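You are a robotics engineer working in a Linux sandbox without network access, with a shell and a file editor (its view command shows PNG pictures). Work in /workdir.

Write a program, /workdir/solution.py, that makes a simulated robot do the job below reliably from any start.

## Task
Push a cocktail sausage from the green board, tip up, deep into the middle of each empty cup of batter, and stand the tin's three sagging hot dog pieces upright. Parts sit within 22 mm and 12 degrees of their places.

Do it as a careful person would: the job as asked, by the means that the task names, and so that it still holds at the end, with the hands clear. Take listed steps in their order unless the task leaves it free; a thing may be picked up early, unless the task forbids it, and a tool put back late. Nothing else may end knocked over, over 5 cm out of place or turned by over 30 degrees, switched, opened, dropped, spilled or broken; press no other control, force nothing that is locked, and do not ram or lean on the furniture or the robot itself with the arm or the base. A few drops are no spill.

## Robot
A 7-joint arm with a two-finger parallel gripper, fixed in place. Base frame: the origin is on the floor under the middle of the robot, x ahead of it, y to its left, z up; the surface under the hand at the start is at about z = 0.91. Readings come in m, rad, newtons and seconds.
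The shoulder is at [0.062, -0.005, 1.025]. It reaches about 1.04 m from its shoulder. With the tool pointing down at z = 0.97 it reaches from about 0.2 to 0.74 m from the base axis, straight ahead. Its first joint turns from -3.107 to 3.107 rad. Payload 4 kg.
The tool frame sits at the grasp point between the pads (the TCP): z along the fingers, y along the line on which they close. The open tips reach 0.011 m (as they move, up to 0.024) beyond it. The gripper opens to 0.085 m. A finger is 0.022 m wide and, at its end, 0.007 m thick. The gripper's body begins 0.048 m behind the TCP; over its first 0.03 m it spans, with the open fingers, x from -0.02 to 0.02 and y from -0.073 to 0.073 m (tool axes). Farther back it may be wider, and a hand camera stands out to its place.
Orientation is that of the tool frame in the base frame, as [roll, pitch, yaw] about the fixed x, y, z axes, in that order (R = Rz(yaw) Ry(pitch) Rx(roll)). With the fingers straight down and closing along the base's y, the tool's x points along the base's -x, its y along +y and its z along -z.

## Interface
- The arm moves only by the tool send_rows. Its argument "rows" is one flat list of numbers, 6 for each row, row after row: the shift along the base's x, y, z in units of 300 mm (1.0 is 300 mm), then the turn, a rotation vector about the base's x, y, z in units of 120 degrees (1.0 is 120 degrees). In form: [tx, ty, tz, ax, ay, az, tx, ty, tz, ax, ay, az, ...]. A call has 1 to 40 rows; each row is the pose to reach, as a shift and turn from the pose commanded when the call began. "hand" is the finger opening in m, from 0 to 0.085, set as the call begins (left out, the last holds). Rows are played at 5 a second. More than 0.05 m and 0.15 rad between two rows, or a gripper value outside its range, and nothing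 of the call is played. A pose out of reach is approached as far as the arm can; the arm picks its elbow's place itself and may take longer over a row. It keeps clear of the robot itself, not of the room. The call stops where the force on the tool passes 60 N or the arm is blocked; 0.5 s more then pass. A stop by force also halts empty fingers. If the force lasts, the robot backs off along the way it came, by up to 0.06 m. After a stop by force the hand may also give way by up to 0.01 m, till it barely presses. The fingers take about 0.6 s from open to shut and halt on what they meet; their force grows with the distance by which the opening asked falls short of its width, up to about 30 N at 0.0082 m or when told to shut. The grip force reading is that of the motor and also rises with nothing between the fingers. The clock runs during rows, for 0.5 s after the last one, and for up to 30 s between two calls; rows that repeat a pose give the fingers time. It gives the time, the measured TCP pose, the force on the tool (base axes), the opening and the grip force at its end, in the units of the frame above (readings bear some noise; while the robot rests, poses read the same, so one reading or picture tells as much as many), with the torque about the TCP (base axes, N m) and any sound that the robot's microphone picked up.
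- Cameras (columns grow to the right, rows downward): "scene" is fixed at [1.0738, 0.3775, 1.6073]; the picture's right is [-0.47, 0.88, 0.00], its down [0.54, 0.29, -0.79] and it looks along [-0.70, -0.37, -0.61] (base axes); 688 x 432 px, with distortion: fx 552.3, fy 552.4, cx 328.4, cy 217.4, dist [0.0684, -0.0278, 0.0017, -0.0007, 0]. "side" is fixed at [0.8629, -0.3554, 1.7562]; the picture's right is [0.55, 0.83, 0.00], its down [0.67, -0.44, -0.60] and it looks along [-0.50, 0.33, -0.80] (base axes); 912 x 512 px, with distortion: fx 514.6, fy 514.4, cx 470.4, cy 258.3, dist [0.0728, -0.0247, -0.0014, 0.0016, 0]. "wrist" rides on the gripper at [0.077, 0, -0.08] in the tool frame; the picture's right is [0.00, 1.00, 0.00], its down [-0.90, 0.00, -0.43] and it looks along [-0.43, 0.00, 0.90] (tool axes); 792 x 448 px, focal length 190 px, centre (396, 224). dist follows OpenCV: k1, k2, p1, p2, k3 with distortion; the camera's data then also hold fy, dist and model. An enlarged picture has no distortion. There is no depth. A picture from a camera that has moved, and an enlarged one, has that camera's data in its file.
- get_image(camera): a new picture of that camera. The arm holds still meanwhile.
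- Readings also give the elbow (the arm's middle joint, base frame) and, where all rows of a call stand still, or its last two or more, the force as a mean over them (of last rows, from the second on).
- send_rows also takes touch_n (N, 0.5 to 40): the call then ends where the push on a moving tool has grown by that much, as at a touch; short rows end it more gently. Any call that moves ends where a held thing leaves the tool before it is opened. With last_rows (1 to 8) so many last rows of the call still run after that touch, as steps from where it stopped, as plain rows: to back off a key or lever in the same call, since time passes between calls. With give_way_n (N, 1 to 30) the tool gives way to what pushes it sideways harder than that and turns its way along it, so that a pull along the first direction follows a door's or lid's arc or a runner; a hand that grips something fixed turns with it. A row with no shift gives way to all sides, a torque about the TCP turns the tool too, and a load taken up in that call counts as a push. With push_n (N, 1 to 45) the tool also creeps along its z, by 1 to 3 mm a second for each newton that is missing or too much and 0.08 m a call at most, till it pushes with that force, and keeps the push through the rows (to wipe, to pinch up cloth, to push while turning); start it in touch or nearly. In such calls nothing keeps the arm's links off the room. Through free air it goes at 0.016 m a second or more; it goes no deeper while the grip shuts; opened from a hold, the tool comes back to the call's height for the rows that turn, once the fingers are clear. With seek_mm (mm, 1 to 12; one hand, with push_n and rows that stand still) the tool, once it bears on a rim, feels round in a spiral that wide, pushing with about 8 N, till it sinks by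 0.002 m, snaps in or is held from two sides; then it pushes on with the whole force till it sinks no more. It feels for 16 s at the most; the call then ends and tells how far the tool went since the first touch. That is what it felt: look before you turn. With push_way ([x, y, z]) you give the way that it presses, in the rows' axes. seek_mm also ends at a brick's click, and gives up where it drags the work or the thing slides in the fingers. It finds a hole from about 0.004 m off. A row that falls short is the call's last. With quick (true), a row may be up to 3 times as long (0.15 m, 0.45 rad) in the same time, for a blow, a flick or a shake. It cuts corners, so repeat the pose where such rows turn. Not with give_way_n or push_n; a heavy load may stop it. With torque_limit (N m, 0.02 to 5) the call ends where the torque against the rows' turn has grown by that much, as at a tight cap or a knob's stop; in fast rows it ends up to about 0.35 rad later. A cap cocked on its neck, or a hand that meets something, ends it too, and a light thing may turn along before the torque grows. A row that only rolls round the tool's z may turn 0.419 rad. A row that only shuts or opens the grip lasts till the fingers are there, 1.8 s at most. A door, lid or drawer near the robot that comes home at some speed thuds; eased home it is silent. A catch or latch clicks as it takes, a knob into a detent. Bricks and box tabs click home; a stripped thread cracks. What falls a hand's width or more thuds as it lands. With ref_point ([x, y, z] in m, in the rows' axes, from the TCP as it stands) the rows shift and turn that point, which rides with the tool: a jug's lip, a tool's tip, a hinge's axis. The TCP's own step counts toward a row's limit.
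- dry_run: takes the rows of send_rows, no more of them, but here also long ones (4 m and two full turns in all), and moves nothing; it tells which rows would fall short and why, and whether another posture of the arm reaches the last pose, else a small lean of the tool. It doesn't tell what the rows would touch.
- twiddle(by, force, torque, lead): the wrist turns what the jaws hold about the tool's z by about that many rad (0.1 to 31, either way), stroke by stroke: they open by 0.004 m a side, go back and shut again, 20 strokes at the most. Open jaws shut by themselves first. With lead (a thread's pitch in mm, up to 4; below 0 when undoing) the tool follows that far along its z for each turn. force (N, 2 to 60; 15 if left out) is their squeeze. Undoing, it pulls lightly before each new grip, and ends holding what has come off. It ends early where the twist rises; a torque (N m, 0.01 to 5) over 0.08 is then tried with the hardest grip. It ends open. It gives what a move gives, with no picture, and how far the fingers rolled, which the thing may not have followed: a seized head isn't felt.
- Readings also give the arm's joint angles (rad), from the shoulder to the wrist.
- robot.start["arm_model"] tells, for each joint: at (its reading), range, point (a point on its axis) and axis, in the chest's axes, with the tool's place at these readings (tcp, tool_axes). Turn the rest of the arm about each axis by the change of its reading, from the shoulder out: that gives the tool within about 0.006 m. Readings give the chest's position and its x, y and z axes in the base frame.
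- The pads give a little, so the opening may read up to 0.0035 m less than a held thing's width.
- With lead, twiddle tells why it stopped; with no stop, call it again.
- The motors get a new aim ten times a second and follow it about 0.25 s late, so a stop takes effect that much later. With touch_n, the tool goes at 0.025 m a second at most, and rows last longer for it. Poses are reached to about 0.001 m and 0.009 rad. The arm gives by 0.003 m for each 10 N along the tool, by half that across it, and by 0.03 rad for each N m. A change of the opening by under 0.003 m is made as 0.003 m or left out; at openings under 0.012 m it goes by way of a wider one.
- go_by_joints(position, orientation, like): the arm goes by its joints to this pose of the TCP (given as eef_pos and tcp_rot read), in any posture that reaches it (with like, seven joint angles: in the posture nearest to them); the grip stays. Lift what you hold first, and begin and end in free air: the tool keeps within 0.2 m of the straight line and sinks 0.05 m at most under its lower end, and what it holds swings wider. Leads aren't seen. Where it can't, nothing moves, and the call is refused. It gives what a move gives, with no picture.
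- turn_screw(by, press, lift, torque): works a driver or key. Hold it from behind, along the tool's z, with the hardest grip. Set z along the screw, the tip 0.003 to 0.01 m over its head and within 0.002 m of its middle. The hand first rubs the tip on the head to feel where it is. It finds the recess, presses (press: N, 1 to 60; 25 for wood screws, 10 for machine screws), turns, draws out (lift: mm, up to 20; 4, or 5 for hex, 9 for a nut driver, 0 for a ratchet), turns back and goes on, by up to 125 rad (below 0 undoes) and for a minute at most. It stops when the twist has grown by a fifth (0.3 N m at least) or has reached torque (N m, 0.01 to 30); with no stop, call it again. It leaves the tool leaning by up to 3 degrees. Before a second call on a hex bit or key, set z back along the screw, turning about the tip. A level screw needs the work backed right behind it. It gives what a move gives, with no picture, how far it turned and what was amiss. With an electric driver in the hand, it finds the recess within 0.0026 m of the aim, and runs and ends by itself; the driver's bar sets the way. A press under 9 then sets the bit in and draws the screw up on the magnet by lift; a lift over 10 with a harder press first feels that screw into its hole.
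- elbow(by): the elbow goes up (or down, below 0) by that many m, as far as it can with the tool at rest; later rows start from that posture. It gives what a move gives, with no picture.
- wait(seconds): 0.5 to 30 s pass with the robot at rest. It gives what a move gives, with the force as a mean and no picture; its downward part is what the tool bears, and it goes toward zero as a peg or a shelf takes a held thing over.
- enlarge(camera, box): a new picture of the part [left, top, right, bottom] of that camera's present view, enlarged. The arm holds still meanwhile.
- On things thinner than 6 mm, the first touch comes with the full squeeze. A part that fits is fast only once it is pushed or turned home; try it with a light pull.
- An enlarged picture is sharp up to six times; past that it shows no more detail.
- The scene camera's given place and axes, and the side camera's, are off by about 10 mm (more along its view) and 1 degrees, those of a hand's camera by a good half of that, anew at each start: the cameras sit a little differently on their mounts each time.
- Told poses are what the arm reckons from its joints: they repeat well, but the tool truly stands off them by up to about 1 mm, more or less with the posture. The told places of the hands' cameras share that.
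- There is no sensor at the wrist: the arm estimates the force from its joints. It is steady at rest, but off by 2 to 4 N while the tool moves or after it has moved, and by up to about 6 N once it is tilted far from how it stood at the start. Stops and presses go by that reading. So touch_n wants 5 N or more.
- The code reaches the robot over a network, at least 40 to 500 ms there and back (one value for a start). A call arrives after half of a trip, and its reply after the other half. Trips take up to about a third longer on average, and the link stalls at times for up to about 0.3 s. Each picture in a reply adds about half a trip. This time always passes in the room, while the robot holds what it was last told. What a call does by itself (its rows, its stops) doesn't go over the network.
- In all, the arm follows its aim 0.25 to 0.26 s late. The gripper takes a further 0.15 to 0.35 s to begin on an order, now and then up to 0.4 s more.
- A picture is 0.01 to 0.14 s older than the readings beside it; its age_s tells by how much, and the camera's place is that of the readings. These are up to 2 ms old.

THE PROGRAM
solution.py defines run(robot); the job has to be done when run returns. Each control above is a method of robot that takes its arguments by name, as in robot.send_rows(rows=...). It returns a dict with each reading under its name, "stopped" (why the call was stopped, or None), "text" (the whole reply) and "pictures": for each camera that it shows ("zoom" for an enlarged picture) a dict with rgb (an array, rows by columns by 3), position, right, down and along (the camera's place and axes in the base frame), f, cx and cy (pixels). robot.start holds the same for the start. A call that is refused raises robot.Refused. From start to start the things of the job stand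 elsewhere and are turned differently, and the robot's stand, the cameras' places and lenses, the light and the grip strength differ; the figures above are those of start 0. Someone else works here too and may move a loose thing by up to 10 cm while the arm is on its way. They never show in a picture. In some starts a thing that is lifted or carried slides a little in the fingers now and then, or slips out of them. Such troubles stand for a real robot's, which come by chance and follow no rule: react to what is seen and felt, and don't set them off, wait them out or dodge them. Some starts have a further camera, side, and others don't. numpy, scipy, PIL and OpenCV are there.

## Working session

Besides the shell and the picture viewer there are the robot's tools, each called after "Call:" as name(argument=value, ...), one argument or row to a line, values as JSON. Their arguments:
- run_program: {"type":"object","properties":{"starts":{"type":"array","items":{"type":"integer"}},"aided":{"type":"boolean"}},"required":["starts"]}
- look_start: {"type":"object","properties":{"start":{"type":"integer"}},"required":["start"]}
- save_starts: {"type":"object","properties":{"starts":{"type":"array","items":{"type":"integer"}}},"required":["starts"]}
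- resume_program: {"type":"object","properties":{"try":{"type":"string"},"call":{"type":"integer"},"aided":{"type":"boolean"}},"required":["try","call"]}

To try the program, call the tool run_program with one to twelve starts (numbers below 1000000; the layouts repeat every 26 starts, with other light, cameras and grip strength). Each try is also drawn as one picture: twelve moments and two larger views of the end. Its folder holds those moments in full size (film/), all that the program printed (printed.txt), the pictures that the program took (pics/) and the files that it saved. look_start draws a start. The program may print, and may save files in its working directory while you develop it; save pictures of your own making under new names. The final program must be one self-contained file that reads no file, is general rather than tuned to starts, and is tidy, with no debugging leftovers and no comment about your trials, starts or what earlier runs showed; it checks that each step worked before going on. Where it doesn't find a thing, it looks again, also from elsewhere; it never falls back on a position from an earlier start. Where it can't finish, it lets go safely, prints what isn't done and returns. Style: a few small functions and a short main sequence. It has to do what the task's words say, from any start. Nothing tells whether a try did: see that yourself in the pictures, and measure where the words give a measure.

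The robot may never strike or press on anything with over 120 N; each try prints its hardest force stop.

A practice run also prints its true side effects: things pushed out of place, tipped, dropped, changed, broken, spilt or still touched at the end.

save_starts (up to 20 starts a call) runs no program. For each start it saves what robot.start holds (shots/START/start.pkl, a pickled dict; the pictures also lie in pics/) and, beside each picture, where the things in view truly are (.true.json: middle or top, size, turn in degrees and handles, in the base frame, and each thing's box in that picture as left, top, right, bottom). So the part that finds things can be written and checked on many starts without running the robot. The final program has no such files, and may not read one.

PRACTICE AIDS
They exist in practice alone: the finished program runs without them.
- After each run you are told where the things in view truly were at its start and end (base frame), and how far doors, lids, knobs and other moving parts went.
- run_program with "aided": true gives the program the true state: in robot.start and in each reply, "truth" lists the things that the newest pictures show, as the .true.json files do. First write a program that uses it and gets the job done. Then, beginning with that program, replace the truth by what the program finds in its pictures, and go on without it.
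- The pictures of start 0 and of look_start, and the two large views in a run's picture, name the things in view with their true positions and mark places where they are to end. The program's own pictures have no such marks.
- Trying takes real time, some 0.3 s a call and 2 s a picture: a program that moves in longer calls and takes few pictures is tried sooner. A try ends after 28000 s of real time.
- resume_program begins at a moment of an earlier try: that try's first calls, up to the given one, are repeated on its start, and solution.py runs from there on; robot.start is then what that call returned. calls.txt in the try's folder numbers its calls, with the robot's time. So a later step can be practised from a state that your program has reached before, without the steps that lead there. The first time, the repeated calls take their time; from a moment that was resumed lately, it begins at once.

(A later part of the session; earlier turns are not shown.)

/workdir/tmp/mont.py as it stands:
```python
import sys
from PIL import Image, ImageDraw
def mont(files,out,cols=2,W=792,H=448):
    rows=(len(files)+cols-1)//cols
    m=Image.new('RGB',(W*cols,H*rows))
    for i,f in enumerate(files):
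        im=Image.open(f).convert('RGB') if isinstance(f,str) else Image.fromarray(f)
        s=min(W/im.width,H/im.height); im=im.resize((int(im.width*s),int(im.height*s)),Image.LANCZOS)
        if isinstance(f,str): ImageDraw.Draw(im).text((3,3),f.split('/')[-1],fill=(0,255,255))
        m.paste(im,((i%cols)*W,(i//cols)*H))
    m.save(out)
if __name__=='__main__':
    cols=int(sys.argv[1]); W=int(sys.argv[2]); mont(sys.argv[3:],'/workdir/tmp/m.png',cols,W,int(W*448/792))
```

Call:
run_program(
  starts=[4,10,5,21,12,7],
  aided=true,
)

```text
start 4: the program ran to its end; ended at 112 s after 74 calls; force stops 0; side effects: none; picture: runs/007_start4/film.png
truly, at the start (base frame, m): cocktail sausage middle [0.589, 0.056, 0.933], turned 52.0 degrees; cocktail sausage middle [0.552, 0.234, 0.942], turned 156.0 degrees; cocktail sausage middle [0.603, 0.255, 0.942], turned -164.0 degrees; cocktail sausage middle [0.445, 0.102, 0.933], turned -86.0 degrees; cocktail sausage middle [0.549, 0.163, 0.942], turned 178.0 degrees; cocktail sausage middle [0.504, 0.574, 0.933], turned -18.0 degrees; cocktail sausage middle [0.578, 0.012, 0.933], turned 56.0 degrees; cocktail sausage middle [0.709, 0.453, 0.933], turned 164.0 degrees; cocktail sausage middle [0.635, 0.425, 0.933], turned -177.0 degrees; hot dog piece middle [0.098, 0.489, 0.94], turned -107.0 degrees; hot dog piece middle [0.151, 0.543, 0.944], turned -173.0 degrees; hot dog piece middle [0.234, 0.479, 0.942], turned -141.0 degrees; hot dog piece middle [0.095, 0.518, 0.941], turned 45.0 degrees; hot dog piece middle [0.216, 0.511, 0.943], turned 53.0 degrees; muffin tin middle [0.247, 0.531, 0.925], turned 45.0 degrees; hot dog piece middle [0.153, 0.578, 0.945], turned 31.0 degrees
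truly, at the end (base frame, m): cocktail sausage middle [0.589, 0.056, 0.933], turned 52.0 degrees; cocktail sausage middle [0.552, 0.234, 0.942], turned 156.0 degrees; cocktail sausage middle [0.603, 0.255, 0.942], turned -164.0 degrees; cocktail sausage middle [0.445, 0.102, 0.933], turned -86.0 degrees; cocktail sausage middle [0.549, 0.163, 0.942], turned 178.0 degrees; cocktail sausage middle [0.504, 0.574, 0.933], turned -18.0 degrees; cocktail sausage middle [0.578, 0.012, 0.933], turned 56.0 degrees; cocktail sausage middle [0.709, 0.453, 0.933], turned 164.0 degrees; cocktail sausage middle [0.635, 0.425, 0.933], turned -177.0 degrees; hot dog piece middle [0.098, 0.489, 0.94], turned -107.0 degrees; hot dog piece middle [0.151, 0.543, 0.944], turned -173.0 degrees; hot dog piece middle [0.234, 0.479, 0.942], turned -141.0 degrees; prep board middle [0.58, 0.192, 0.914], turned 45.0 degrees; hot dog piece middle [0.435, 0.289, 0.921], turned -119.0 degrees; hot dog piece middle [0.413, 0.279, 0.919], turned 61.0 degrees; hot dog piece middle [0.446, 0.297, 0.921], turned -119.0 degrees
truly, parts that move: dial turns from 0 (shut) to 355 (open) degrees: 0 at the start, 0 to 0 on the way, 0 at the end
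[0.588, 0.417, 0.564, 1.143, -0.195, 1.751, 0.197]

start 10: the program crashed; ended at 100 s after 74 calls; force stops 0; side effects: none; picture: runs/007_start10/film.png
truly, at the start (base frame, m): cocktail sausage middle [0.599, 0.008, 0.933], turned -105.0 degrees; cocktail sausage middle [0.236, -0.024, 0.933], turned 105.0 degrees; cocktail sausage middle [0.278, 0.041, 0.942], turned -42.0 degrees; cocktail sausage middle [0.533, 0.196, 0.933], turned 44.0 degrees; cocktail sausage middle [0.379, 0.026, 0.942], turned 156.0 degrees; cocktail sausage middle [0.603, 0.179, 0.933], turned -130.0 degrees; cocktail sausage middle [0.366, 0.123, 0.942], turned -167.0 degrees; cocktail sausage middle [0.509, 0.098, 0.92], turned -83.0 degrees; cocktail sausage middle [0.554, 0.271, 0.933], turned 56.0 degrees; hot dog piece middle [0.215, 0.626, 0.94], turned -152.0 degrees; hot dog piece middle [0.291, 0.627, 0.944], turned 142.0 degrees; hot dog piece middle [0.304, 0.523, 0.942], turned 174.0 degrees; prep board middle [0.346, 0.076, 0.914], turned 0.0 degrees; fork middle [0.38, -0.025, 0.921], turned 8.0 degrees; hot dog piece middle [0.326, 0.245, 0.921], turned -164.0 degrees; hot dog piece middle [0.337, 0.251, 0.921], turned -163.0 degrees
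truly, at the end (base frame, m): cocktail sausage middle [0.599, 0.008, 0.933], turned -105.0 degrees; cocktail sausage middle [0.236, -0.024, 0.933], turned 105.0 degrees; cocktail sausage middle [0.278, 0.041, 0.942], turned -42.0 degrees; cocktail sausage middle [0.533, 0.196, 0.933], turned 44.0 degrees; cocktail sausage middle [0.379, 0.026, 0.942], turned 156.0 degrees; cocktail sausage middle [0.603, 0.179, 0.933], turned -130.0 degrees; cocktail sausage middle [0.366, 0.123, 0.942], turned -167.0 degrees; cocktail sausage middle [0.509, 0.098, 0.92], turned -83.0 degrees; cocktail sausage middle [0.554, 0.271, 0.933], turned 56.0 degrees; hot dog piece middle [0.215, 0.626, 0.94], turned -152.0 degrees; hot dog piece middle [0.291, 0.627, 0.944], turned 142.0 degrees; hot dog piece middle [0.304, 0.523, 0.942], turned 174.0 degrees; hot dog piece middle [0.312, 0.246, 0.921], turned -164.0 degrees; hot dog piece middle [0.29, 0.256, 0.919], turned 16.0 degrees; hot dog piece middle [0.326, 0.245, 0.921], turned -164.0 degrees; hot dog piece middle [0.337, 0.251, 0.921], turned -163.0 degrees
truly, parts that move: dial turns from 0 (shut) to 355 (open) degrees: 0 at the start, 0 to 0 on the way, 0 at the end
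Traceback (most recent call last):
  File "solution.py", line 89, in run
    a.move(*viewpoint(P,az,0.04)); a.closeup(P,0.06,tag='sausage%d'%k)
    ~~~~~~^^^^^^^^^^^^^^^^^^^^^^^
  File "solution.py", line 39, in move
    return s.play(poses+poses[-1:]*hold,**kw)
           ~~~~~~^^^^^^^^^^^^^^^^^^^^^^^^^^^^
  File "solution.py", line 25, in play
    s.r=s.robot.send_rows(rows=np.concatenate(rows).tolist(),**kw)
        ~~~~~~~~~~~~~~~~~^^^^^^^^^^^^^^^^^^^^^^^^^^^^^^^^^^^^^^^^^
Refused: row 1 steps farther than a row can; nothing moved

start 5: the program ran to its end; ended at 91 s after 74 calls; force stops 0; side effects: none; picture: runs/007_start5/film.png
truly, at the start (base frame, m): cocktail sausage middle [0.492, 0.041, 0.92], turned -139.0 degrees; cocktail sausage middle [0.539, 0.291, 0.942], turned 2.0 degrees; cocktail sausage middle [0.489, 0.17, 0.942], turned 135.0 degrees; cocktail sausage middle [0.438, 0.497, 0.933], turned 132.0 degrees; cocktail sausage middle [0.557, 0.204, 0.942], turned -63.0 degrees; cocktail sausage middle [0.465, 0.012, 0.933], turned 139.0 degrees; cocktail sausage middle [0.202, 0.269, 0.933], turned -85.0 degrees; cocktail sausage middle [0.605, 0.394, 0.933], turned -163.0 degrees; cocktail sausage middle [0.653, 0.287, 0.933], turned 17.0 degrees; hot dog piece middle [0.028, 0.489, 0.94], turned -107.0 degrees; hot dog piece middle [0.08, 0.543, 0.944], turned -173.0 degrees; hot dog piece middle [0.164, 0.479, 0.942], turned -141.0 degrees; hot dog piece middle [0.289, 0.308, 0.92], turned -119.0 degrees; hot dog piece middle [0.311, 0.318, 0.921], turned 61.0 degrees; hot dog piece middle [0.322, 0.326, 0.921], turned 62.0 degrees; hot dog piece middle [0.342, 0.279, 0.919], turned 61.0 degrees
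truly, at the end (base frame, m): cocktail sausage middle [0.492, 0.041, 0.92], turned -139.0 degrees; cocktail sausage middle [0.539, 0.291, 0.942], turned 2.0 degrees; cocktail sausage middle [0.489, 0.17, 0.942], turned 135.0 degrees; cocktail sausage middle [0.438, 0.497, 0.933], turned 132.0 degrees; cocktail sausage middle [0.557, 0.204, 0.942], turned -63.0 degrees; cocktail sausage middle [0.465, 0.012, 0.933], turned 139.0 degrees; cocktail sausage middle [0.202, 0.269, 0.933], turned -85.0 degrees; cocktail sausage middle [0.605, 0.394, 0.933], turned -163.0 degrees; cocktail sausage middle [0.653, 0.287, 0.933], turned 17.0 degrees; hot dog piece middle [0.028, 0.489, 0.94], turned -107.0 degrees; hot dog piece middle [0.08, 0.543, 0.944], turned -173.0 degrees; hot dog piece middle [0.164, 0.479, 0.942], turned -141.0 degrees; hot dog piece middle [0.289, 0.308, 0.92], turned -119.0 degrees; hot dog piece middle [0.311, 0.318, 0.921], turned 61.0 degrees; hot dog piece middle [0.322, 0.326, 0.921], turned 62.0 degrees; hot dog piece middle [0.326, 0.338, 0.921], turned 62.0 degrees
[0.878, 0.208, -0.185, 1.393, 0.044, 1.641, -0.021]

start 21: the program crashed; ended at 78 s after 60 calls; force stops 0; side effects: none; picture: runs/007_start21/film.png
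truly, at the start (base frame, m): cocktail sausage middle [0.551, -0.067, 0.933], turned 177.0 degrees; cocktail sausage middle [0.583, 0.153, 0.942], turned 120.0 degrees; cocktail sausage middle [0.539, 0.144, 0.942], turned 99.0 degrees; cocktail sausage middle [0.582, -0.032, 0.933], turned -4.0 degrees; cocktail sausage middle [0.836, 0.239, 0.933], turned 88.0 degrees; cocktail sausage middle [0.685, 0.444, 0.933], turned 157.0 degrees; cocktail sausage middle [0.643, 0.207, 0.942], turned 106.0 degrees; cocktail sausage middle [0.665, 0.404, 0.933], turned -91.0 degrees; cocktail sausage middle [0.488, 0.062, 0.942], turned -79.0 degrees; hot dog piece middle [0.098, 0.418, 0.94], turned -107.0 degrees; hot dog piece middle [0.151, 0.472, 0.944], turned -173.0 degrees; hot dog piece middle [0.234, 0.408, 0.942], turned -141.0 degrees; hot dog piece middle [0.095, 0.447, 0.941], turned 45.0 degrees; hot dog piece middle [0.216, 0.44, 0.943], turned 53.0 degrees; hot dog piece middle [0.153, 0.508, 0.945], turned 31.0 degrees; muffin tin middle [0.247, 0.46, 0.925], turned 45.0 degrees
truly, at the end (base frame, m): cocktail sausage middle [0.551, -0.067, 0.933], turned 177.0 degrees; cocktail sausage middle [0.583, 0.153, 0.942], turned 120.0 degrees; cocktail sausage middle [0.539, 0.144, 0.942], turned 99.0 degrees; cocktail sausage middle [0.582, -0.032, 0.933], turned -4.0 degrees; cocktail sausage middle [0.836, 0.239, 0.933], turned 88.0 degrees; cocktail sausage middle [0.685, 0.444, 0.933], turned 157.0 degrees; cocktail sausage middle [0.643, 0.207, 0.942], turned 106.0 degrees; cocktail sausage middle [0.665, 0.404, 0.933], turned -91.0 degrees; cocktail sausage middle [0.488, 0.062, 0.942], turned -79.0 degrees; hot dog piece middle [0.098, 0.418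, 0.94], turned -107.0 degrees; hot dog piece middle [0.151, 0.472, 0.944], turned -173.0 degrees; hot dog piece middle [0.234, 0.408, 0.942], turned -141.0 degrees; prep board middle [0.58, 0.121, 0.914], turned 45.0 degrees; fork middle [0.675, 0.074, 0.921], turned 53.0 degrees; hot dog piece middle [0.446, 0.227, 0.921], turned -119.0 degrees; hot dog piece middle [0.435, 0.218, 0.921], turned -119.0 degrees
Traceback (most recent call last):
  File "solution.py", line 89, in run
    a.move(*viewpoint(P,az,0.04)); a.closeup(P,0.06,tag='sausage%d'%k)
                                   ~~~~~~~~~^^^^^^^^^^^^^^^^^^^^^^^^^^
  File "solution.py", line 48, in closeup
    return s.zoom([*lo,*hi],tag=tag)
           ~~~~~~^^^^^^^^^^^^^^^^^^^
  File "solution.py", line 43, in zoom
    def zoom(s,box,cam='wrist',tag=''): return s.keep(s.robot.enlarge(camera=cam,box=[int(b) for b in box]),tag)
                                                      ~~~~~~~~~~~~~~~^^^^^^^^^^^^^^^^^^^^^^^^^^^^^^^^^^^^^^
Refused: -400 is not a number from 0 to 448

start 12: the program ran to its end; ended at 86 s after 74 calls; force stops 0; side effects: none; picture: runs/007_start12/film.png
truly, at the start (base frame, m): cocktail sausage middle [0.511, 0.504, 0.933], turned -173.0 degrees; cocktail sausage middle [0.675, 0.318, 0.92], turned 146.0 degrees; cocktail sausage middle [0.6, 0.193, 0.942], turned -164.0 degrees; cocktail sausage middle [0.558, 0.012, 0.933], turned 75.0 degrees; cocktail sausage middle [0.505, 0.137, 0.942], turned 33.0 degrees; cocktail sausage middle [0.541, 0.425, 0.933], turned -171.0 degrees; cocktail sausage middle [0.565, 0.125, 0.942], turned -154.0 degrees; cocktail sausage middle [0.649, 0.24, 0.942], turned -137.0 degrees; cocktail sausage middle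 [0.591, 0.041, 0.933], turned -76.0 degrees; hot dog piece middle [0.098, 0.489, 0.94], turned -107.0 degrees; hot dog piece middle [0.151, 0.543, 0.944], turned -173.0 degrees; hot dog piece middle [0.234, 0.479, 0.942], turned -141.0 degrees; hot dog piece middle [0.359, 0.308, 0.92], turned -119.0 degrees; hot dog piece middle [0.382, 0.318, 0.921], turned 61.0 degrees; hot dog piece middle [0.393, 0.326, 0.921], turned 62.0 degrees; hot dog piece middle [0.413, 0.279, 0.919], turned 61.0 degrees
truly, at the end (base frame, m): cocktail sausage middle [0.511, 0.504, 0.933], turned -173.0 degrees; cocktail sausage middle [0.675, 0.318, 0.92], turned 146.0 degrees; cocktail sausage middle [0.6, 0.193, 0.942], turned -164.0 degrees; cocktail sausage middle [0.558, 0.012, 0.933], turned 75.0 degrees; cocktail sausage middle [0.505, 0.137, 0.942], turned 33.0 degrees; cocktail sausage middle [0.541, 0.425, 0.933], turned -171.0 degrees; cocktail sausage middle [0.565, 0.125, 0.942], turned -154.0 degrees; cocktail sausage middle [0.649, 0.24, 0.942], turned -137.0 degrees; cocktail sausage middle [0.591, 0.041, 0.933], turned -76.0 degrees; hot dog piece middle [0.098, 0.489, 0.94], turned -107.0 degrees; hot dog piece middle [0.151, 0.543, 0.944], turned -173.0 degrees; hot dog piece middle [0.234, 0.479, 0.942], turned -141.0 degrees; prep board middle [0.58, 0.192, 0.914], turned 45.0 degrees; fork middle [0.675, 0.145, 0.921], turned 53.0 degrees; hot dog piece middle [0.435, 0.289, 0.921], turned -119.0 degrees; hot dog piece middle [0.446, 0.297, 0.921], turned -119.0 degrees
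[3.0, -0.761, 1.97, 0.836, 0.684, 1.969, -0.309]

start 7: the program ran to its end; ended at 101 s after 74 calls; force stops 0; side effects: none; picture: runs/007_start7/film.png
truly, at the start (base frame, m): cocktail sausage middle [0.461, 0.161, 0.942], turned 145.0 degrees; cocktail sausage middle [0.644, 0.421, 0.933], turned 148.0 degrees; cocktail sausage middle [0.443, 0.196, 0.942], turned 114.0 degrees; cocktail sausage middle [0.49, 0.126, 0.942], turned -62.0 degrees; cocktail sausage middle [0.473, 0.435, 0.933], turned -176.0 degrees; cocktail sausage middle [0.589, 0.234, 0.942], turned -63.0 degrees; cocktail sausage middle [0.471, 0.019, 0.933], turned 139.0 degrees; cocktail sausage middle [0.736, 0.345, 0.933], turned -100.0 degrees; cocktail sausage middle [0.647, 0.312, 0.933], turned -166.0 degrees; hot dog piece middle [0.028, 0.489, 0.94], turned -107.0 degrees; hot dog piece middle [0.08, 0.543, 0.944], turned -173.0 degrees; hot dog piece middle [0.164, 0.479, 0.942], turned -141.0 degrees; hot dog piece middle [0.145, 0.511, 0.943], turned 53.0 degrees; hot dog piece middle [0.024, 0.518, 0.941], turned 45.0 degrees; muffin tin middle [0.177, 0.531, 0.925], turned 45.0 degrees; hot dog piece middle [0.082, 0.579, 0.945], turned 31.0 degrees
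truly, at the end (base frame, m): cocktail sausage middle [0.461, 0.161, 0.942], turned 145.0 degrees; cocktail sausage middle [0.644, 0.421, 0.933], turned 148.0 degrees; cocktail sausage middle [0.443, 0.196, 0.942], turned 114.0 degrees; cocktail sausage middle [0.49, 0.126, 0.942], turned -62.0 degrees; cocktail sausage middle [0.473, 0.435, 0.933], turned -176.0 degrees; cocktail sausage middle [0.589, 0.234, 0.942], turned -63.0 degrees; cocktail sausage middle [0.471, 0.019, 0.933], turned 139.0 degrees; cocktail sausage middle [0.736, 0.345, 0.933], turned -100.0 degrees; cocktail sausage middle [0.647, 0.312, 0.933], turned -166.0 degrees; hot dog piece middle [0.028, 0.489, 0.94], turned -107.0 degrees; hot dog piece middle [0.08, 0.543, 0.944], turned -173.0 degrees; hot dog piece middle [0.164, 0.479, 0.942], turned -141.0 degrees; prep board middle [0.509, 0.192, 0.914], turned 45.0 degrees; fork middle [0.605, 0.145, 0.921], turned 53.0 degrees; cooling rack middle [0.76, -0.06, 0.919], turned 135.0 degrees; hot dog piece middle [0.365, 0.289, 0.921], turned -119.0 degrees
truly, parts that move: dial turns from 0 (shut) to 355 (open) degrees: 0 at the start, 0 to 0 on the way, 0 at the end
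[0.38, 0.478, 0.628, 1.07, -0.236, 1.805, 0.23]
```

```bash
cd /workdir; for s in 10 21; do tail -12 runs/007_start$s/calls.txt | tr '\n' ';'; echo; done; cd runs; python3 ../tmp/mont.py 4 480 007_start21/film/0[5-9]* 007_start21/film/1* 007_start10/film/09* 007_start10/film/1* 007_start12/film/09* 007_start12/film/11*; tail -n3 007_start21/pics/*zoom.json | tail -9 | cut -c1-250
```

```text
62 84.2 s enlarge;63 86.3 s send_rows;64 86.5 s enlarge;65 88.9 s send_rows;66 89.0 s enlarge;67 91.0 s send_rows;68 91.1 s enlarge;69 94.0 s send_rows;70 94.2 s enlarge;71 95.2 s send_rows;72 95.3 s enlarge;73 100.0 s send_rows;
48 62.3 s enlarge;49 64.7 s send_rows;50 65.0 s enlarge;51 68.5 s send_rows;52 68.7 s enlarge;53 70.7 s send_rows;54 70.9 s enlarge;55 73.2 s send_rows;56 73.4 s enlarge;57 74.9 s send_rows;58 75.2 s enlarge;59 77.8 s send_rows;
{"position": [-0.0026, 0.5714, 1.1733], "right": [0.9538, -0.3005, -0.0038], "down": [-0.2165, -0.6957, 0.6849], "along": [-0.2084, -0.6525, -0.7286], "f": 746.7, "cx": -511.8, "cy": 640.6, "age_s": 0.108}
==> 007_start21/pics/062_zoom.json <==
{"position": [0.0138, 0.3644, 1.1831], "right": [0.9536, -0.3008, 0.0075], "down": [-0.2824, -0.8862, 0.3674], "along": [-0.104, -0.3524, -0.9301], "f": 977.1, "cx": -622.3, "cy": 1152.0, "age_s": 0.137}
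==> 007_start21/pics/065_zoom.json <==
{"position": [0.2527, 0.2789, 1.1818], "right": [0.9535, -0.3016, 0.0065], "down": [-0.2827, -0.8858, 0.368], "along": [-0.1052, -0.3527, -0.9298], "f": 1243.6, "cx": 968.7, "cy": 1466.2, "age_s": 0.131}
==> 007_start21/pics/067_zoom.json <==
{"position": [0.3993, 0.4442, 1.1713], "right": [0.954, -0.2998, -0.0086], "down": [-0.2081, -0.6821, 0.701], "along": [-0.2161, -0.667, -0.7131], "f": 721.4, "cx": 994.0, "cy": 653.0, "age_s": 0.135}
==> 007_start21/pics/069_zoom.json <==
{"position": [0.475, 0.4374, 1.1746], "right": [0.864, -0.5005, 0.0547], "down": [-0.4133, -0.6429, 0.645], "along": [-0.2876, -0.5798, -0.7623], "f": 780.9, "cx": -835.6, "cy": 920.7, "age_s": 0.126}
```

View /workdir/tmp/m.png

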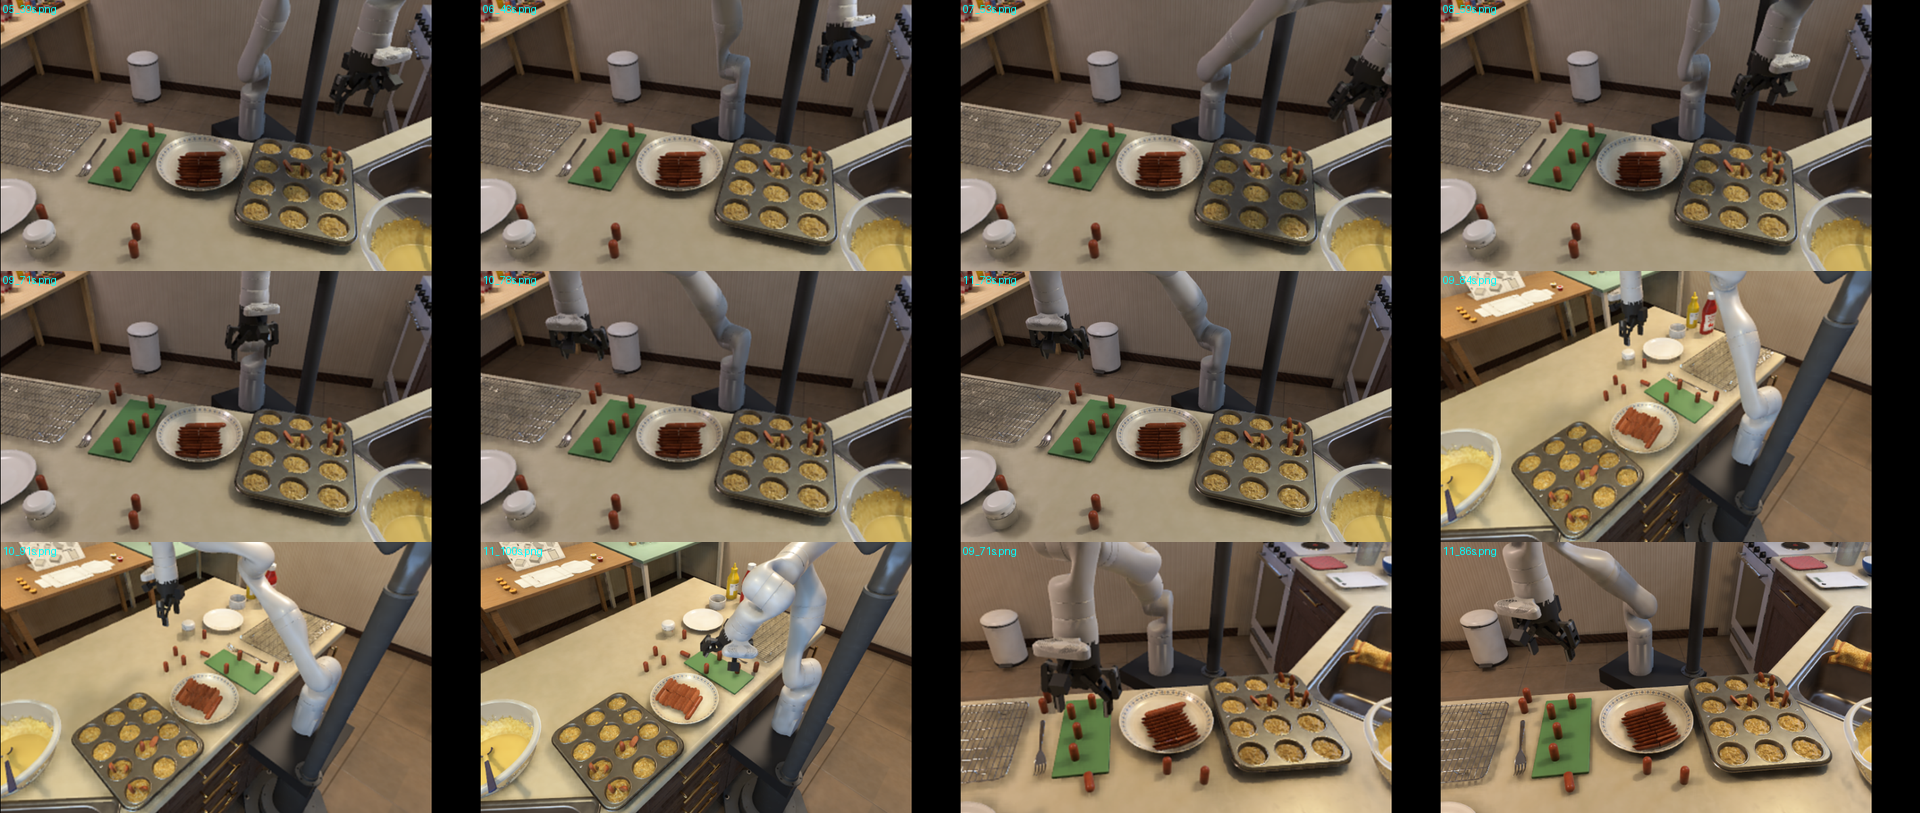

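```bash
cd /workdir; cat > tmp/col.py <<'E'
import pickle,sys,cv2,numpy as np
sys.path.insert(0,'tmp')
from mont import mont
out=[]
for s in (4,5,12,7):
    L=pickle.load(open(f'runs/007_start{s}/log.pkl','rb'))
    S=[c for c in L if c['tag']=='survey']
    px=np.concatenate([c['rgb'][:240].reshape(-1,3) for c in S[3:5]]).astype(float)+8
    lg=np.log(px); br=px.sum(1)>np.median(px.sum(1))
    ref=np.median(lg[br],0); print(s,np.exp(ref)-8,ref[0]-ref[1],ref[1]-ref[2])
    pk=[S[1],[c for c in L if c['tag']=='piece2'][0],[c for c in L if c['tag']=='piece0'][2],[c for c in L if c['tag']=='sausage0'][0]]
    for c in pk: out.append(c['rgb'])
    for c in pk:
        l=np.log(cv2.GaussianBlur(c['rgb'].astype(np.float32),(0,0),0.8)+8)-ref
        r=(l[...,0]-l[...,1])-0.25*(l[...,1]-l[...,2])
        out.append(cv2.applyColorMap(np.clip((r+0.2)*255/1.0,0,255).astype(np.uint8),cv2.COLORMAP_JET)[...,::-1].copy())
mont(out,'tmp/m.png',4,440,249)
E
python3 tmp/col.py
```

```text
4 [223. 188. 138.] 0.16430305129127643 0.29450803752218047
5 [192. 171. 133.] 0.11093156070728138 0.2386259154625865
12 [195. 166. 124.] 0.15415067982725805 0.2762533766281585
7 [169. 152. 117.] 0.10097591734000222 0.2468600779315251
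```

View /workdir/tmp/m.png

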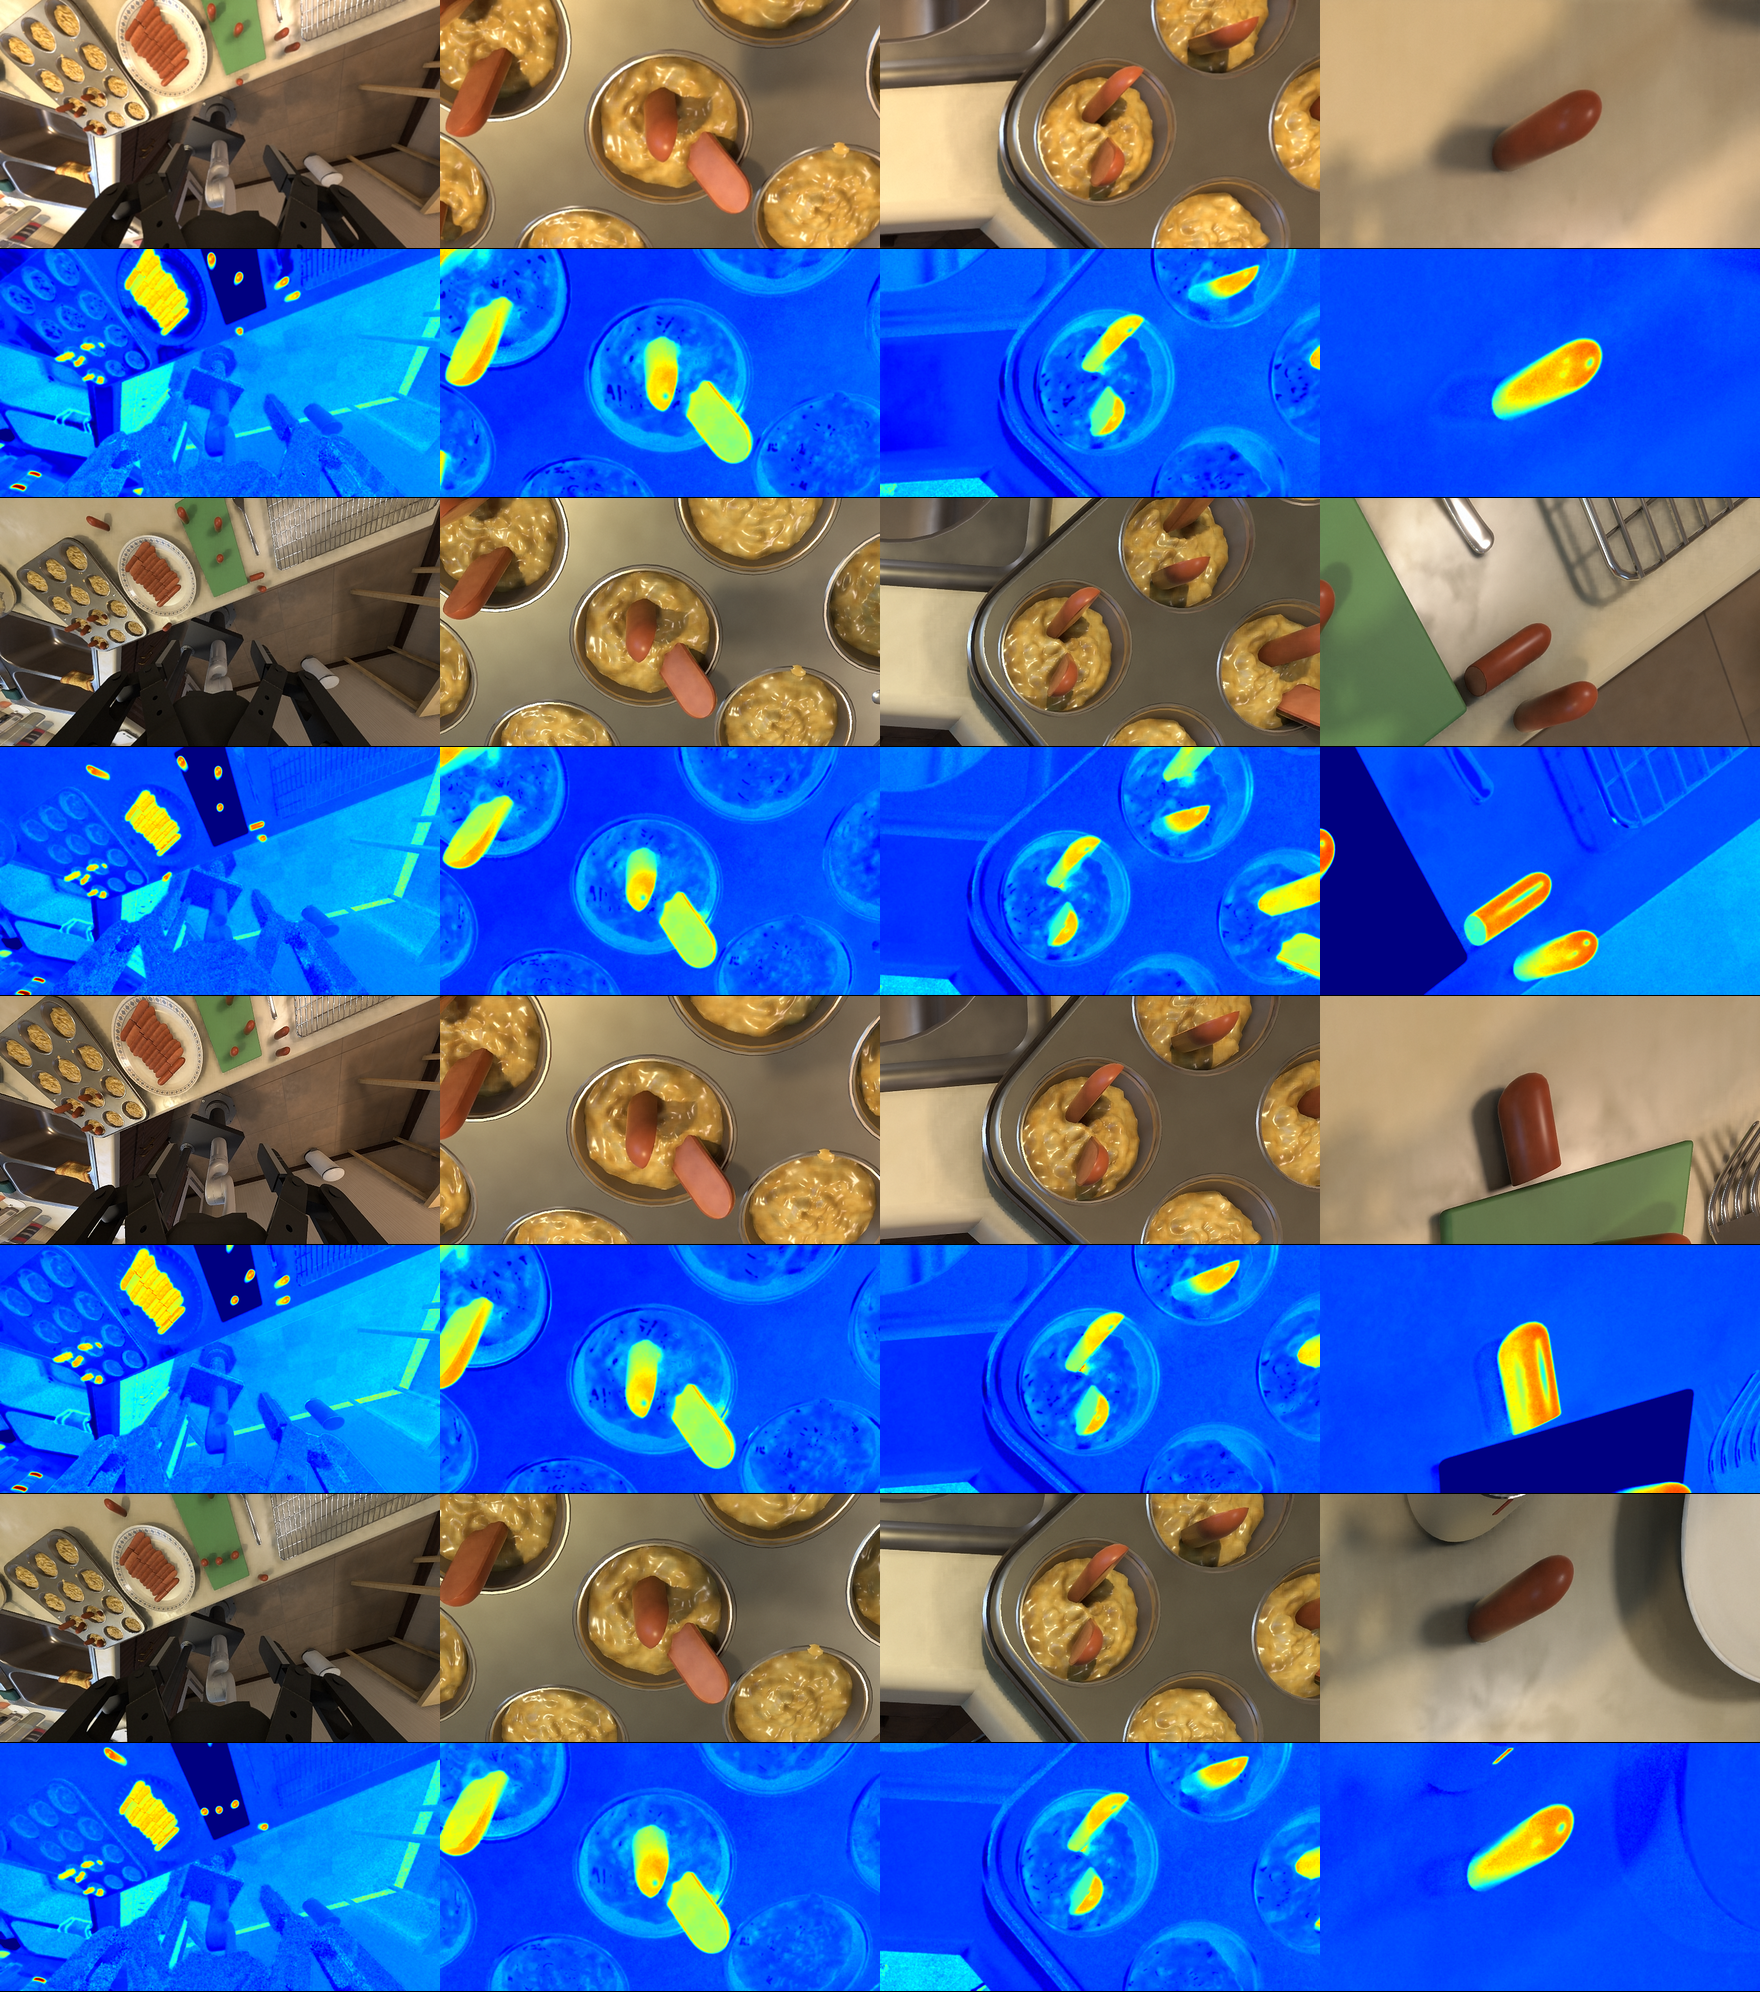

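```bash
cd /workdir
cat > tmp/per.py <<'E'
import numpy as np, cv2
from functools import cached_property
from scipy import ndimage
from scipy.optimize import least_squares
from scipy.spatial.transform import Rotation
UP=np.array([0,0,1.])
def unit(v): return np.asarray(v,float)/np.linalg.norm(v)
def turn(v): return Rotation.from_rotvec(v).as_matrix()
def swing(a,b):
    n=np.cross(a,b); s=np.linalg.norm(n)
    return n*np.arctan2(s,a@b)/max(s,1e-12)
def grid(lo,hi,step):
    return np.stack(np.meshgrid(*[np.arange(a,b+1e-9,step) for a,b in zip(lo,hi)],indexing='ij'),-1).astype(np.float32)
CUPS=np.array([[0.082*i,0.086*j,0] for i in (-1.5,-.5,.5,1.5) for j in (-1,0,1)])
class View:
    def __init__(s,picture,mount=np.zeros(6),white=None):
        s.picture=picture; s.white=white; s.seat(mount)
        s.log=np.log(cv2.GaussianBlur(picture['rgb'].astype(np.float32),(0,0),0.7)+8)
    def seat(s,mount):
        told=np.array([s.picture[k] for k in ('right','down','along')]).T
        s.axes=told@turn(mount[:3]); s.eye=s.picture['position']+told@mount[3:]
    def project(s,points):
        d=(points-s.eye)@s.axes
        return d[...,:2]/np.maximum(d[...,2:],1e-3)*s.picture['f']+[s.picture['cx']-.5,s.picture['cy']-.5]
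    @cached_property
    def hidden(s):
        v,u=np.indices(s.log.shape[:2]); x,y=(u-s.picture['cx'])/s.picture['f'],(v-s.picture['cy'])/s.picture['f']
        return y>0.11+0.9*np.maximum(0,abs(x)-0.47)
    def sample(s,image,points,mask=True):
        px=s.project(points).astype(np.float32).reshape(len(points),-1,2)
        image=np.where(s.hidden&mask,np.nan,image).astype(np.float32)
        return cv2.remap(image,px,None,cv2.INTER_LINEAR,borderValue=np.nan).reshape(points.shape[:-1])
    @cached_property
    def redness(s): return (s.log-s.white)@np.float32([1,-1.25,0.25])
    @cached_property
    def yellowness(s): return (s.log-s.white)@np.float32([0,1,-1])
def counter_colour(views):
    px=np.concatenate([v.log[~v.hidden][::7] for v in views]); b=px.sum(1)
    return np.median(px[b>np.percentile(b,60)],0)
def radial(r,step):
    k=grid([-r,-r],[r,r],step); return np.hypot(k[...,0],k[...,1]),np.arctan2(k[...,1],k[...,0])
def cups_of(tin): return tin[:3]+CUPS@turn(UP*tin[3]).T
def search_tin(views,lo,hi,z=0.936,step=0.004):
    pts=grid([*lo,z],[*hi,z],step)[:,:,0]
    r,_=radial(0.044,step); inner,outer=(r<0.024)*1.,((r>0.035)&(r<0.044))*1.
    kernel=inner/inner.sum()-outer/outer.sum(); total=count=0
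    for v in views:
        y=v.sample((v.yellowness>0.25)&(v.redness>-0.2),pts); seen=cv2.erode(np.isfinite(y).astype(np.uint8),np.ones((13,13)))
        total=total+seen*(cv2.filter2D(np.nan_to_num(y),-1,kernel)-0.35); count=count+seen
    cupness=total/np.maximum(count,1); best=(-np.inf,None)
    for yaw in np.radians(np.arange(-90,90,2)):
        score=sum(np.roll(cupness,-np.round(c[:2]/step).astype(int),(0,1)) for c in cups_of(np.array([0,0,0,yaw])))
        i=np.unravel_index(score.argmax(),score.shape)
        if score[i]>best[0]: best=(score[i],np.r_[pts[i][:2],0.941,yaw])
    return best
def rim_sightings(view,tin,step=0.001,search=0.014):
    r,a=radial(0.04,step); ring=np.exp(-0.5*((r-0.0345)/0.0013)**2); ring/=ring.sum(); n=len(r)//2; found=[]
    for i,c in enumerate(cups_of(tin)):
        h=np.array([0.04+search]*2+[0]); pts=grid(c-h,c+h,step)[:,:,0]
        g=view.sample(view.log.mean(2),pts)
        if np.isnan(g).mean()>0.15: continue
        gx,gy=np.gradient(g); e=np.nan_to_num((gx+1j*gy)**2/(gx**2+gy**2+0.03**2))
        s=(cv2.filter2D(e.real.astype(np.float32),-1,ring*np.cos(2*a))+cv2.filter2D(e.imag.astype(np.float32),-1,ring*np.sin(2*a)))[n:-n,n:-n]
        w=np.maximum(s-0.8*s.max(),0)
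        if s.max()>0.2: found.append((i,view.project(np.einsum('ij,ijk',w,pts[n:-n,n:-n])/w.sum()),s.max()))
    return found
def fit_tin(views,tin,mount,calibrate,zprior=0.004):
    z0=tin[2]
    for _ in range(2):
        sights=[rim_sightings(v,tin) for v in views]
        def misfit(x):
            cups=cups_of(x[:4]); out=[[(x[2]-z0)/zprior]]
            for v,seen in zip(views,sights):
                if calibrate: v.seat(x[4:])
                out+=[(v.project(cups[i])-px)*np.linalg.norm(cups[i]-v.eye)/v.picture['f']/0.0005 for i,px,_ in seen]
            return np.concatenate(out+[x[4:]/[.01,.01,.01,.005,.005,.005]] if calibrate else out)
        fit=least_squares(misfit,np.r_[tin,mount] if calibrate else tin,loss='soft_l1',x_scale=0.01)
        res=misfit(fit.x); tin=fit.x[:4]
        if calibrate: mount=fit.x[4:]
    return tin,mount,np.median(abs(res))*0.5,[len(s) for s in sights],np.mean([q for s in sights for _,_,q in s])
E
cat > tmp/t2.py <<'E'
import sys,pickle,time; sys.path.insert(0,'tmp')
from per import *
np.set_printoptions(precision=4,suppress=True,linewidth=170)
for s in (4,5,12,7):
    L=pickle.load(open(f'runs/007_start{s}/log.pkl','rb'))
    S=[View(c) for c in L if c['tag']=='survey']; w=counter_colour(S)
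    for v in S: v.white=w
    t=time.time(); sc,tin=search_tin(S,(-0.3,-0.6),(1.0,0.95)); print(s,np.exp(w)-8,sc,tin,time.time()-t)
    for tag in ('tinwide','tin'):
      for zp in (0.02,0.0002):
        T=[View(c,white=w) for c in L if c['tag']==tag]
        t=time.time(); r=fit_tin(T,tin,np.zeros(6),True,zp); print('  ',tag,r[0],np.degrees(r[1][:3]).round(2),(r[1][3:]*1000).round(1),'%.2f'%r[2],r[3],'%.2f'%r[4],'%.1f'%(time.time()-t))
E
python3 tmp/t2.py
```

```text
4 [223.9079 189.4519 140.0562] 4.5373783 [0.26   0.528  0.941  0.7679] 0.1451880931854248
   tinwide [0.2484 0.5284 0.9359 0.7709] [-0.72 -0.11 -0.12] [-4.6 -3.4  7.9] 0.61 [11, 8, 9, 10] 0.58 1.0
   tinwide [0.2483 0.5283 0.9389 0.7691] [ 0.22 -0.06  0.06] [-5.1  1.8  6.6] 0.63 [11, 8, 9, 9] 0.58 1.0
   tin [0.2487 0.5284 0.9371 0.7698] [-0.99 -0.28 -0.03] [-4.  -4.6  7.4] 0.43 [11, 8, 9, 10] 0.61 1.1
   tin [0.2487 0.5283 0.9386 0.7664] [-0.58 -0.44  0.12] [-3.6 -2.5  6.8] 0.51 [11, 8, 9, 9] 0.61 1.0
5 [194.1079 173.9176 134.8859] 4.6086626 [0.176  0.524  0.941  0.7679] 0.13338613510131836
   tinwide [0.1778 0.5296 0.9364 0.7663] [-0.1  -0.47  0.57] [ 7.4 -4.5 -5.9] 0.51 [11, 9, 9, 9] 0.58 1.0
   tinwide [0.1779 0.5294 0.9386 0.7695] [ 0.37 -0.34  0.47] [ 6.9 -1.6 -7.3] 0.67 [11, 9, 9, 9] 0.58 1.0
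   tin [0.178  0.5294 0.9383 0.764 ] [ 0.46 -0.34  0.91] [ 6.1 -1.3 -6.3] 0.49 [11, 9, 9, 9] 0.61 1.0
   tin [0.178  0.5293 0.9402 0.7652] [ 0.82 -0.35  0.85] [ 6.2  1.  -7.4] 0.62 [11, 9, 9, 9] 0.61 1.0
12 [194.9435 166.9941 124.9866] 4.9655724 [0.244  0.536  0.941  0.8029] 0.14380598068237305
   tinwide [0.248  0.5301 0.9376 0.7814] [-1.16 -0.54  0.16] [ 4.8 -8.5  7. ] 0.48 [11, 8, 9, 9] 0.60 1.0
   tinwide [0.2479 0.53   0.9395 0.7814] [-0.76 -0.54  0.21] [ 4.7 -6.2  5.9] 0.59 [11, 8, 9, 9] 0.60 1.0
   tin [0.2481 0.5302 0.9381 0.7753] [-0.6  -0.6   0.61] [ 4.3 -6.2  7.9] 0.53 [11, 8, 9, 9] 0.61 1.1
   tin [0.2481 0.5301 0.94   0.7768] [-0.26 -0.58  0.51] [ 4.3 -4.1  6.7] 0.52 [11, 8, 9, 9] 0.61 1.1
7 [171.0015 154.4491 117.4377] 4.9061193 [0.176  0.536  0.941  0.8029] 0.137434720993042
   tinwide [0.1766 0.5304 0.9368 0.7848] [-1.09 -0.32  0.68] [ 2.6 -3.9  8.2] 0.51 [11, 9, 10, 10] 0.61 1.1
   tinwide [0.1767 0.5303 0.9393 0.7853] [-0.38 -0.34  0.68] [2.8 0.1 7.2] 0.49 [11, 9, 9, 9] 0.60 1.1
   tin [0.1768 0.5304 0.9385 0.7738] [-0.71 -0.76  1.23] [ 3.6 -1.7  8.1] 0.59 [11, 9, 10, 10] 0.62 1.1
   tin [0.1768 0.5303 0.9403 0.7766] [-0.45 -0.69  1.08] [ 3.6 -0.   6.9] 0.66 [11, 9, 10, 10] 0.62 1.0/workdir/tmp/per.py:62: RuntimeWarning: invalid value encountered in divide
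  gx,gy=np.gradient(g); e=np.nan_to_num((gx+1j*gy)**2/(gx**2+gy**2+0.03**2))
```

```bash
cd /workdir; cat > tmp/t3.py <<'E'
import sys,pickle,time,warnings; sys.path.insert(0,'tmp'); warnings.simplefilter('ignore')
from per import *
from mont import mont
np.set_printoptions(precision=1,suppress=True,linewidth=170)
TR={4:(0.247,0.531),5:(0.177,0.531),12:(0.247,0.531),7:(0.177,0.531)}
for s in (4,5,12,7):
    L=pickle.load(open(f'runs/007_start{s}/log.pkl','rb'))
    T=[View(c) for c in L if c['tag']=='tin' or c['tag'].startswith('piece')]
    tin=np.r_[TR[s],0.940,np.pi/4]; cups=cups_of(tin); m=np.zeros(6)
    for it in range(2):
        sights=[rim_sightings(v,tin) for v in T]
        def f(x):
            c=np.c_[x[7:].reshape(12,2),np.full(12,x[6])]; out=[]
            for v,seen in zip(T,sights):
                v.seat(x[:6]); out+=[(v.project(c[i])-px)*np.linalg.norm(c[i]-v.eye)/v.picture['f']/0.0005 for i,px,_ in seen]
            return np.concatenate(out)
        r=least_squares(f,np.r_[m,0.94,cups[:,:2].ravel()],loss='soft_l1',x_scale=0.01); m=r.x[:6]; res=f(r.x)
    print(s,np.degrees(m[:3]).round(2).tolist(),m[3:]*1000,'z %.4f'%r.x[6],'%.2f'%(np.median(abs(res))*.5))
    c=(np.c_[r.x[7:].reshape(12,2),np.zeros(12)]-[*TR[s],0])@turn(UP*np.pi/4)*1000
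    print(c[:,0],c[:,1],sep='\n')
    if s==4:
        ims=[]
        for v in T[:4]+T[4:8]:
            for k in (4,5):
                P=c[k]@turn(UP*np.pi/4).T/1000+[*TR[s],r.x[6]]
                g=grid(P-[.042,.042,0],P+[.042,.042,0],0.0003)[:,:,0]
                im=np.nan_to_num(np.dstack([v.sample(v.picture['rgb'][...,j],g) for j in range(3)])).astype(np.uint8)
                for rr in (0.0345,): 
                    for a in np.arange(0,6.28,0.3): cv2.circle(im,(int(140+rr/.0003*np.cos(a)),int(140+rr/.0003*np.sin(a))),1,(0,255,255),-1)
                ims.append(im)
        mont(ims[:12],'tmp/m.png',6,281,281)
E
python3 tmp/t3.py
```

```text
4 [-0.84, 0.13, -0.72] [-5.  -2.1  3.1] z 0.9378 0.28
[-125.9 -126.2 -127.5  -41.9  -42.7  -42.4   40.7   40.8   40.9  124.7  125.2  125.3]
[-89.9  -2.3  84.2 -89.1  -3.2  84.  -89.   -2.7  83.4 -90.7  -3.9  82.8]
5 [0.52, 0.33, -0.19] [  4.6   0.9 -11.8] z 0.9393 0.25
[-125.7 -126.2 -128.5  -41.6  -42.4  -43.    41.2   41.4   41.   125.6  125.9  125.6]
[-89.1  -1.8  85.4 -88.4  -2.   84.8 -88.4  -1.5  84.7 -88.3  -2.2  83.7]
12 [-0.61, -0.1, 0.17] [ 2.6 -4.4  2.7] z 0.9387 0.32
[-125.4 -125.7 -128.8  -41.   -42.   -41.9   41.7   42.    41.8  126.   126.4  126.2]
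[-88.8  -1.5  85.5 -88.   -1.3  86.  -87.6  -1.   85.1 -87.8  -1.8  84.7]
7 [-0.56, -0.15, 0.7] [1.7 0.8 3.2] z 0.9390 0.26
[-125.9 -126.3 -129.1  -41.6  -42.3  -42.7   41.1   41.1   40.9  125.9  125.8  125.5]
[-87.5  -0.2  86.8 -86.7  -0.5  86.8 -86.6   0.1  86.5 -87.4  -0.8  85.8]
```

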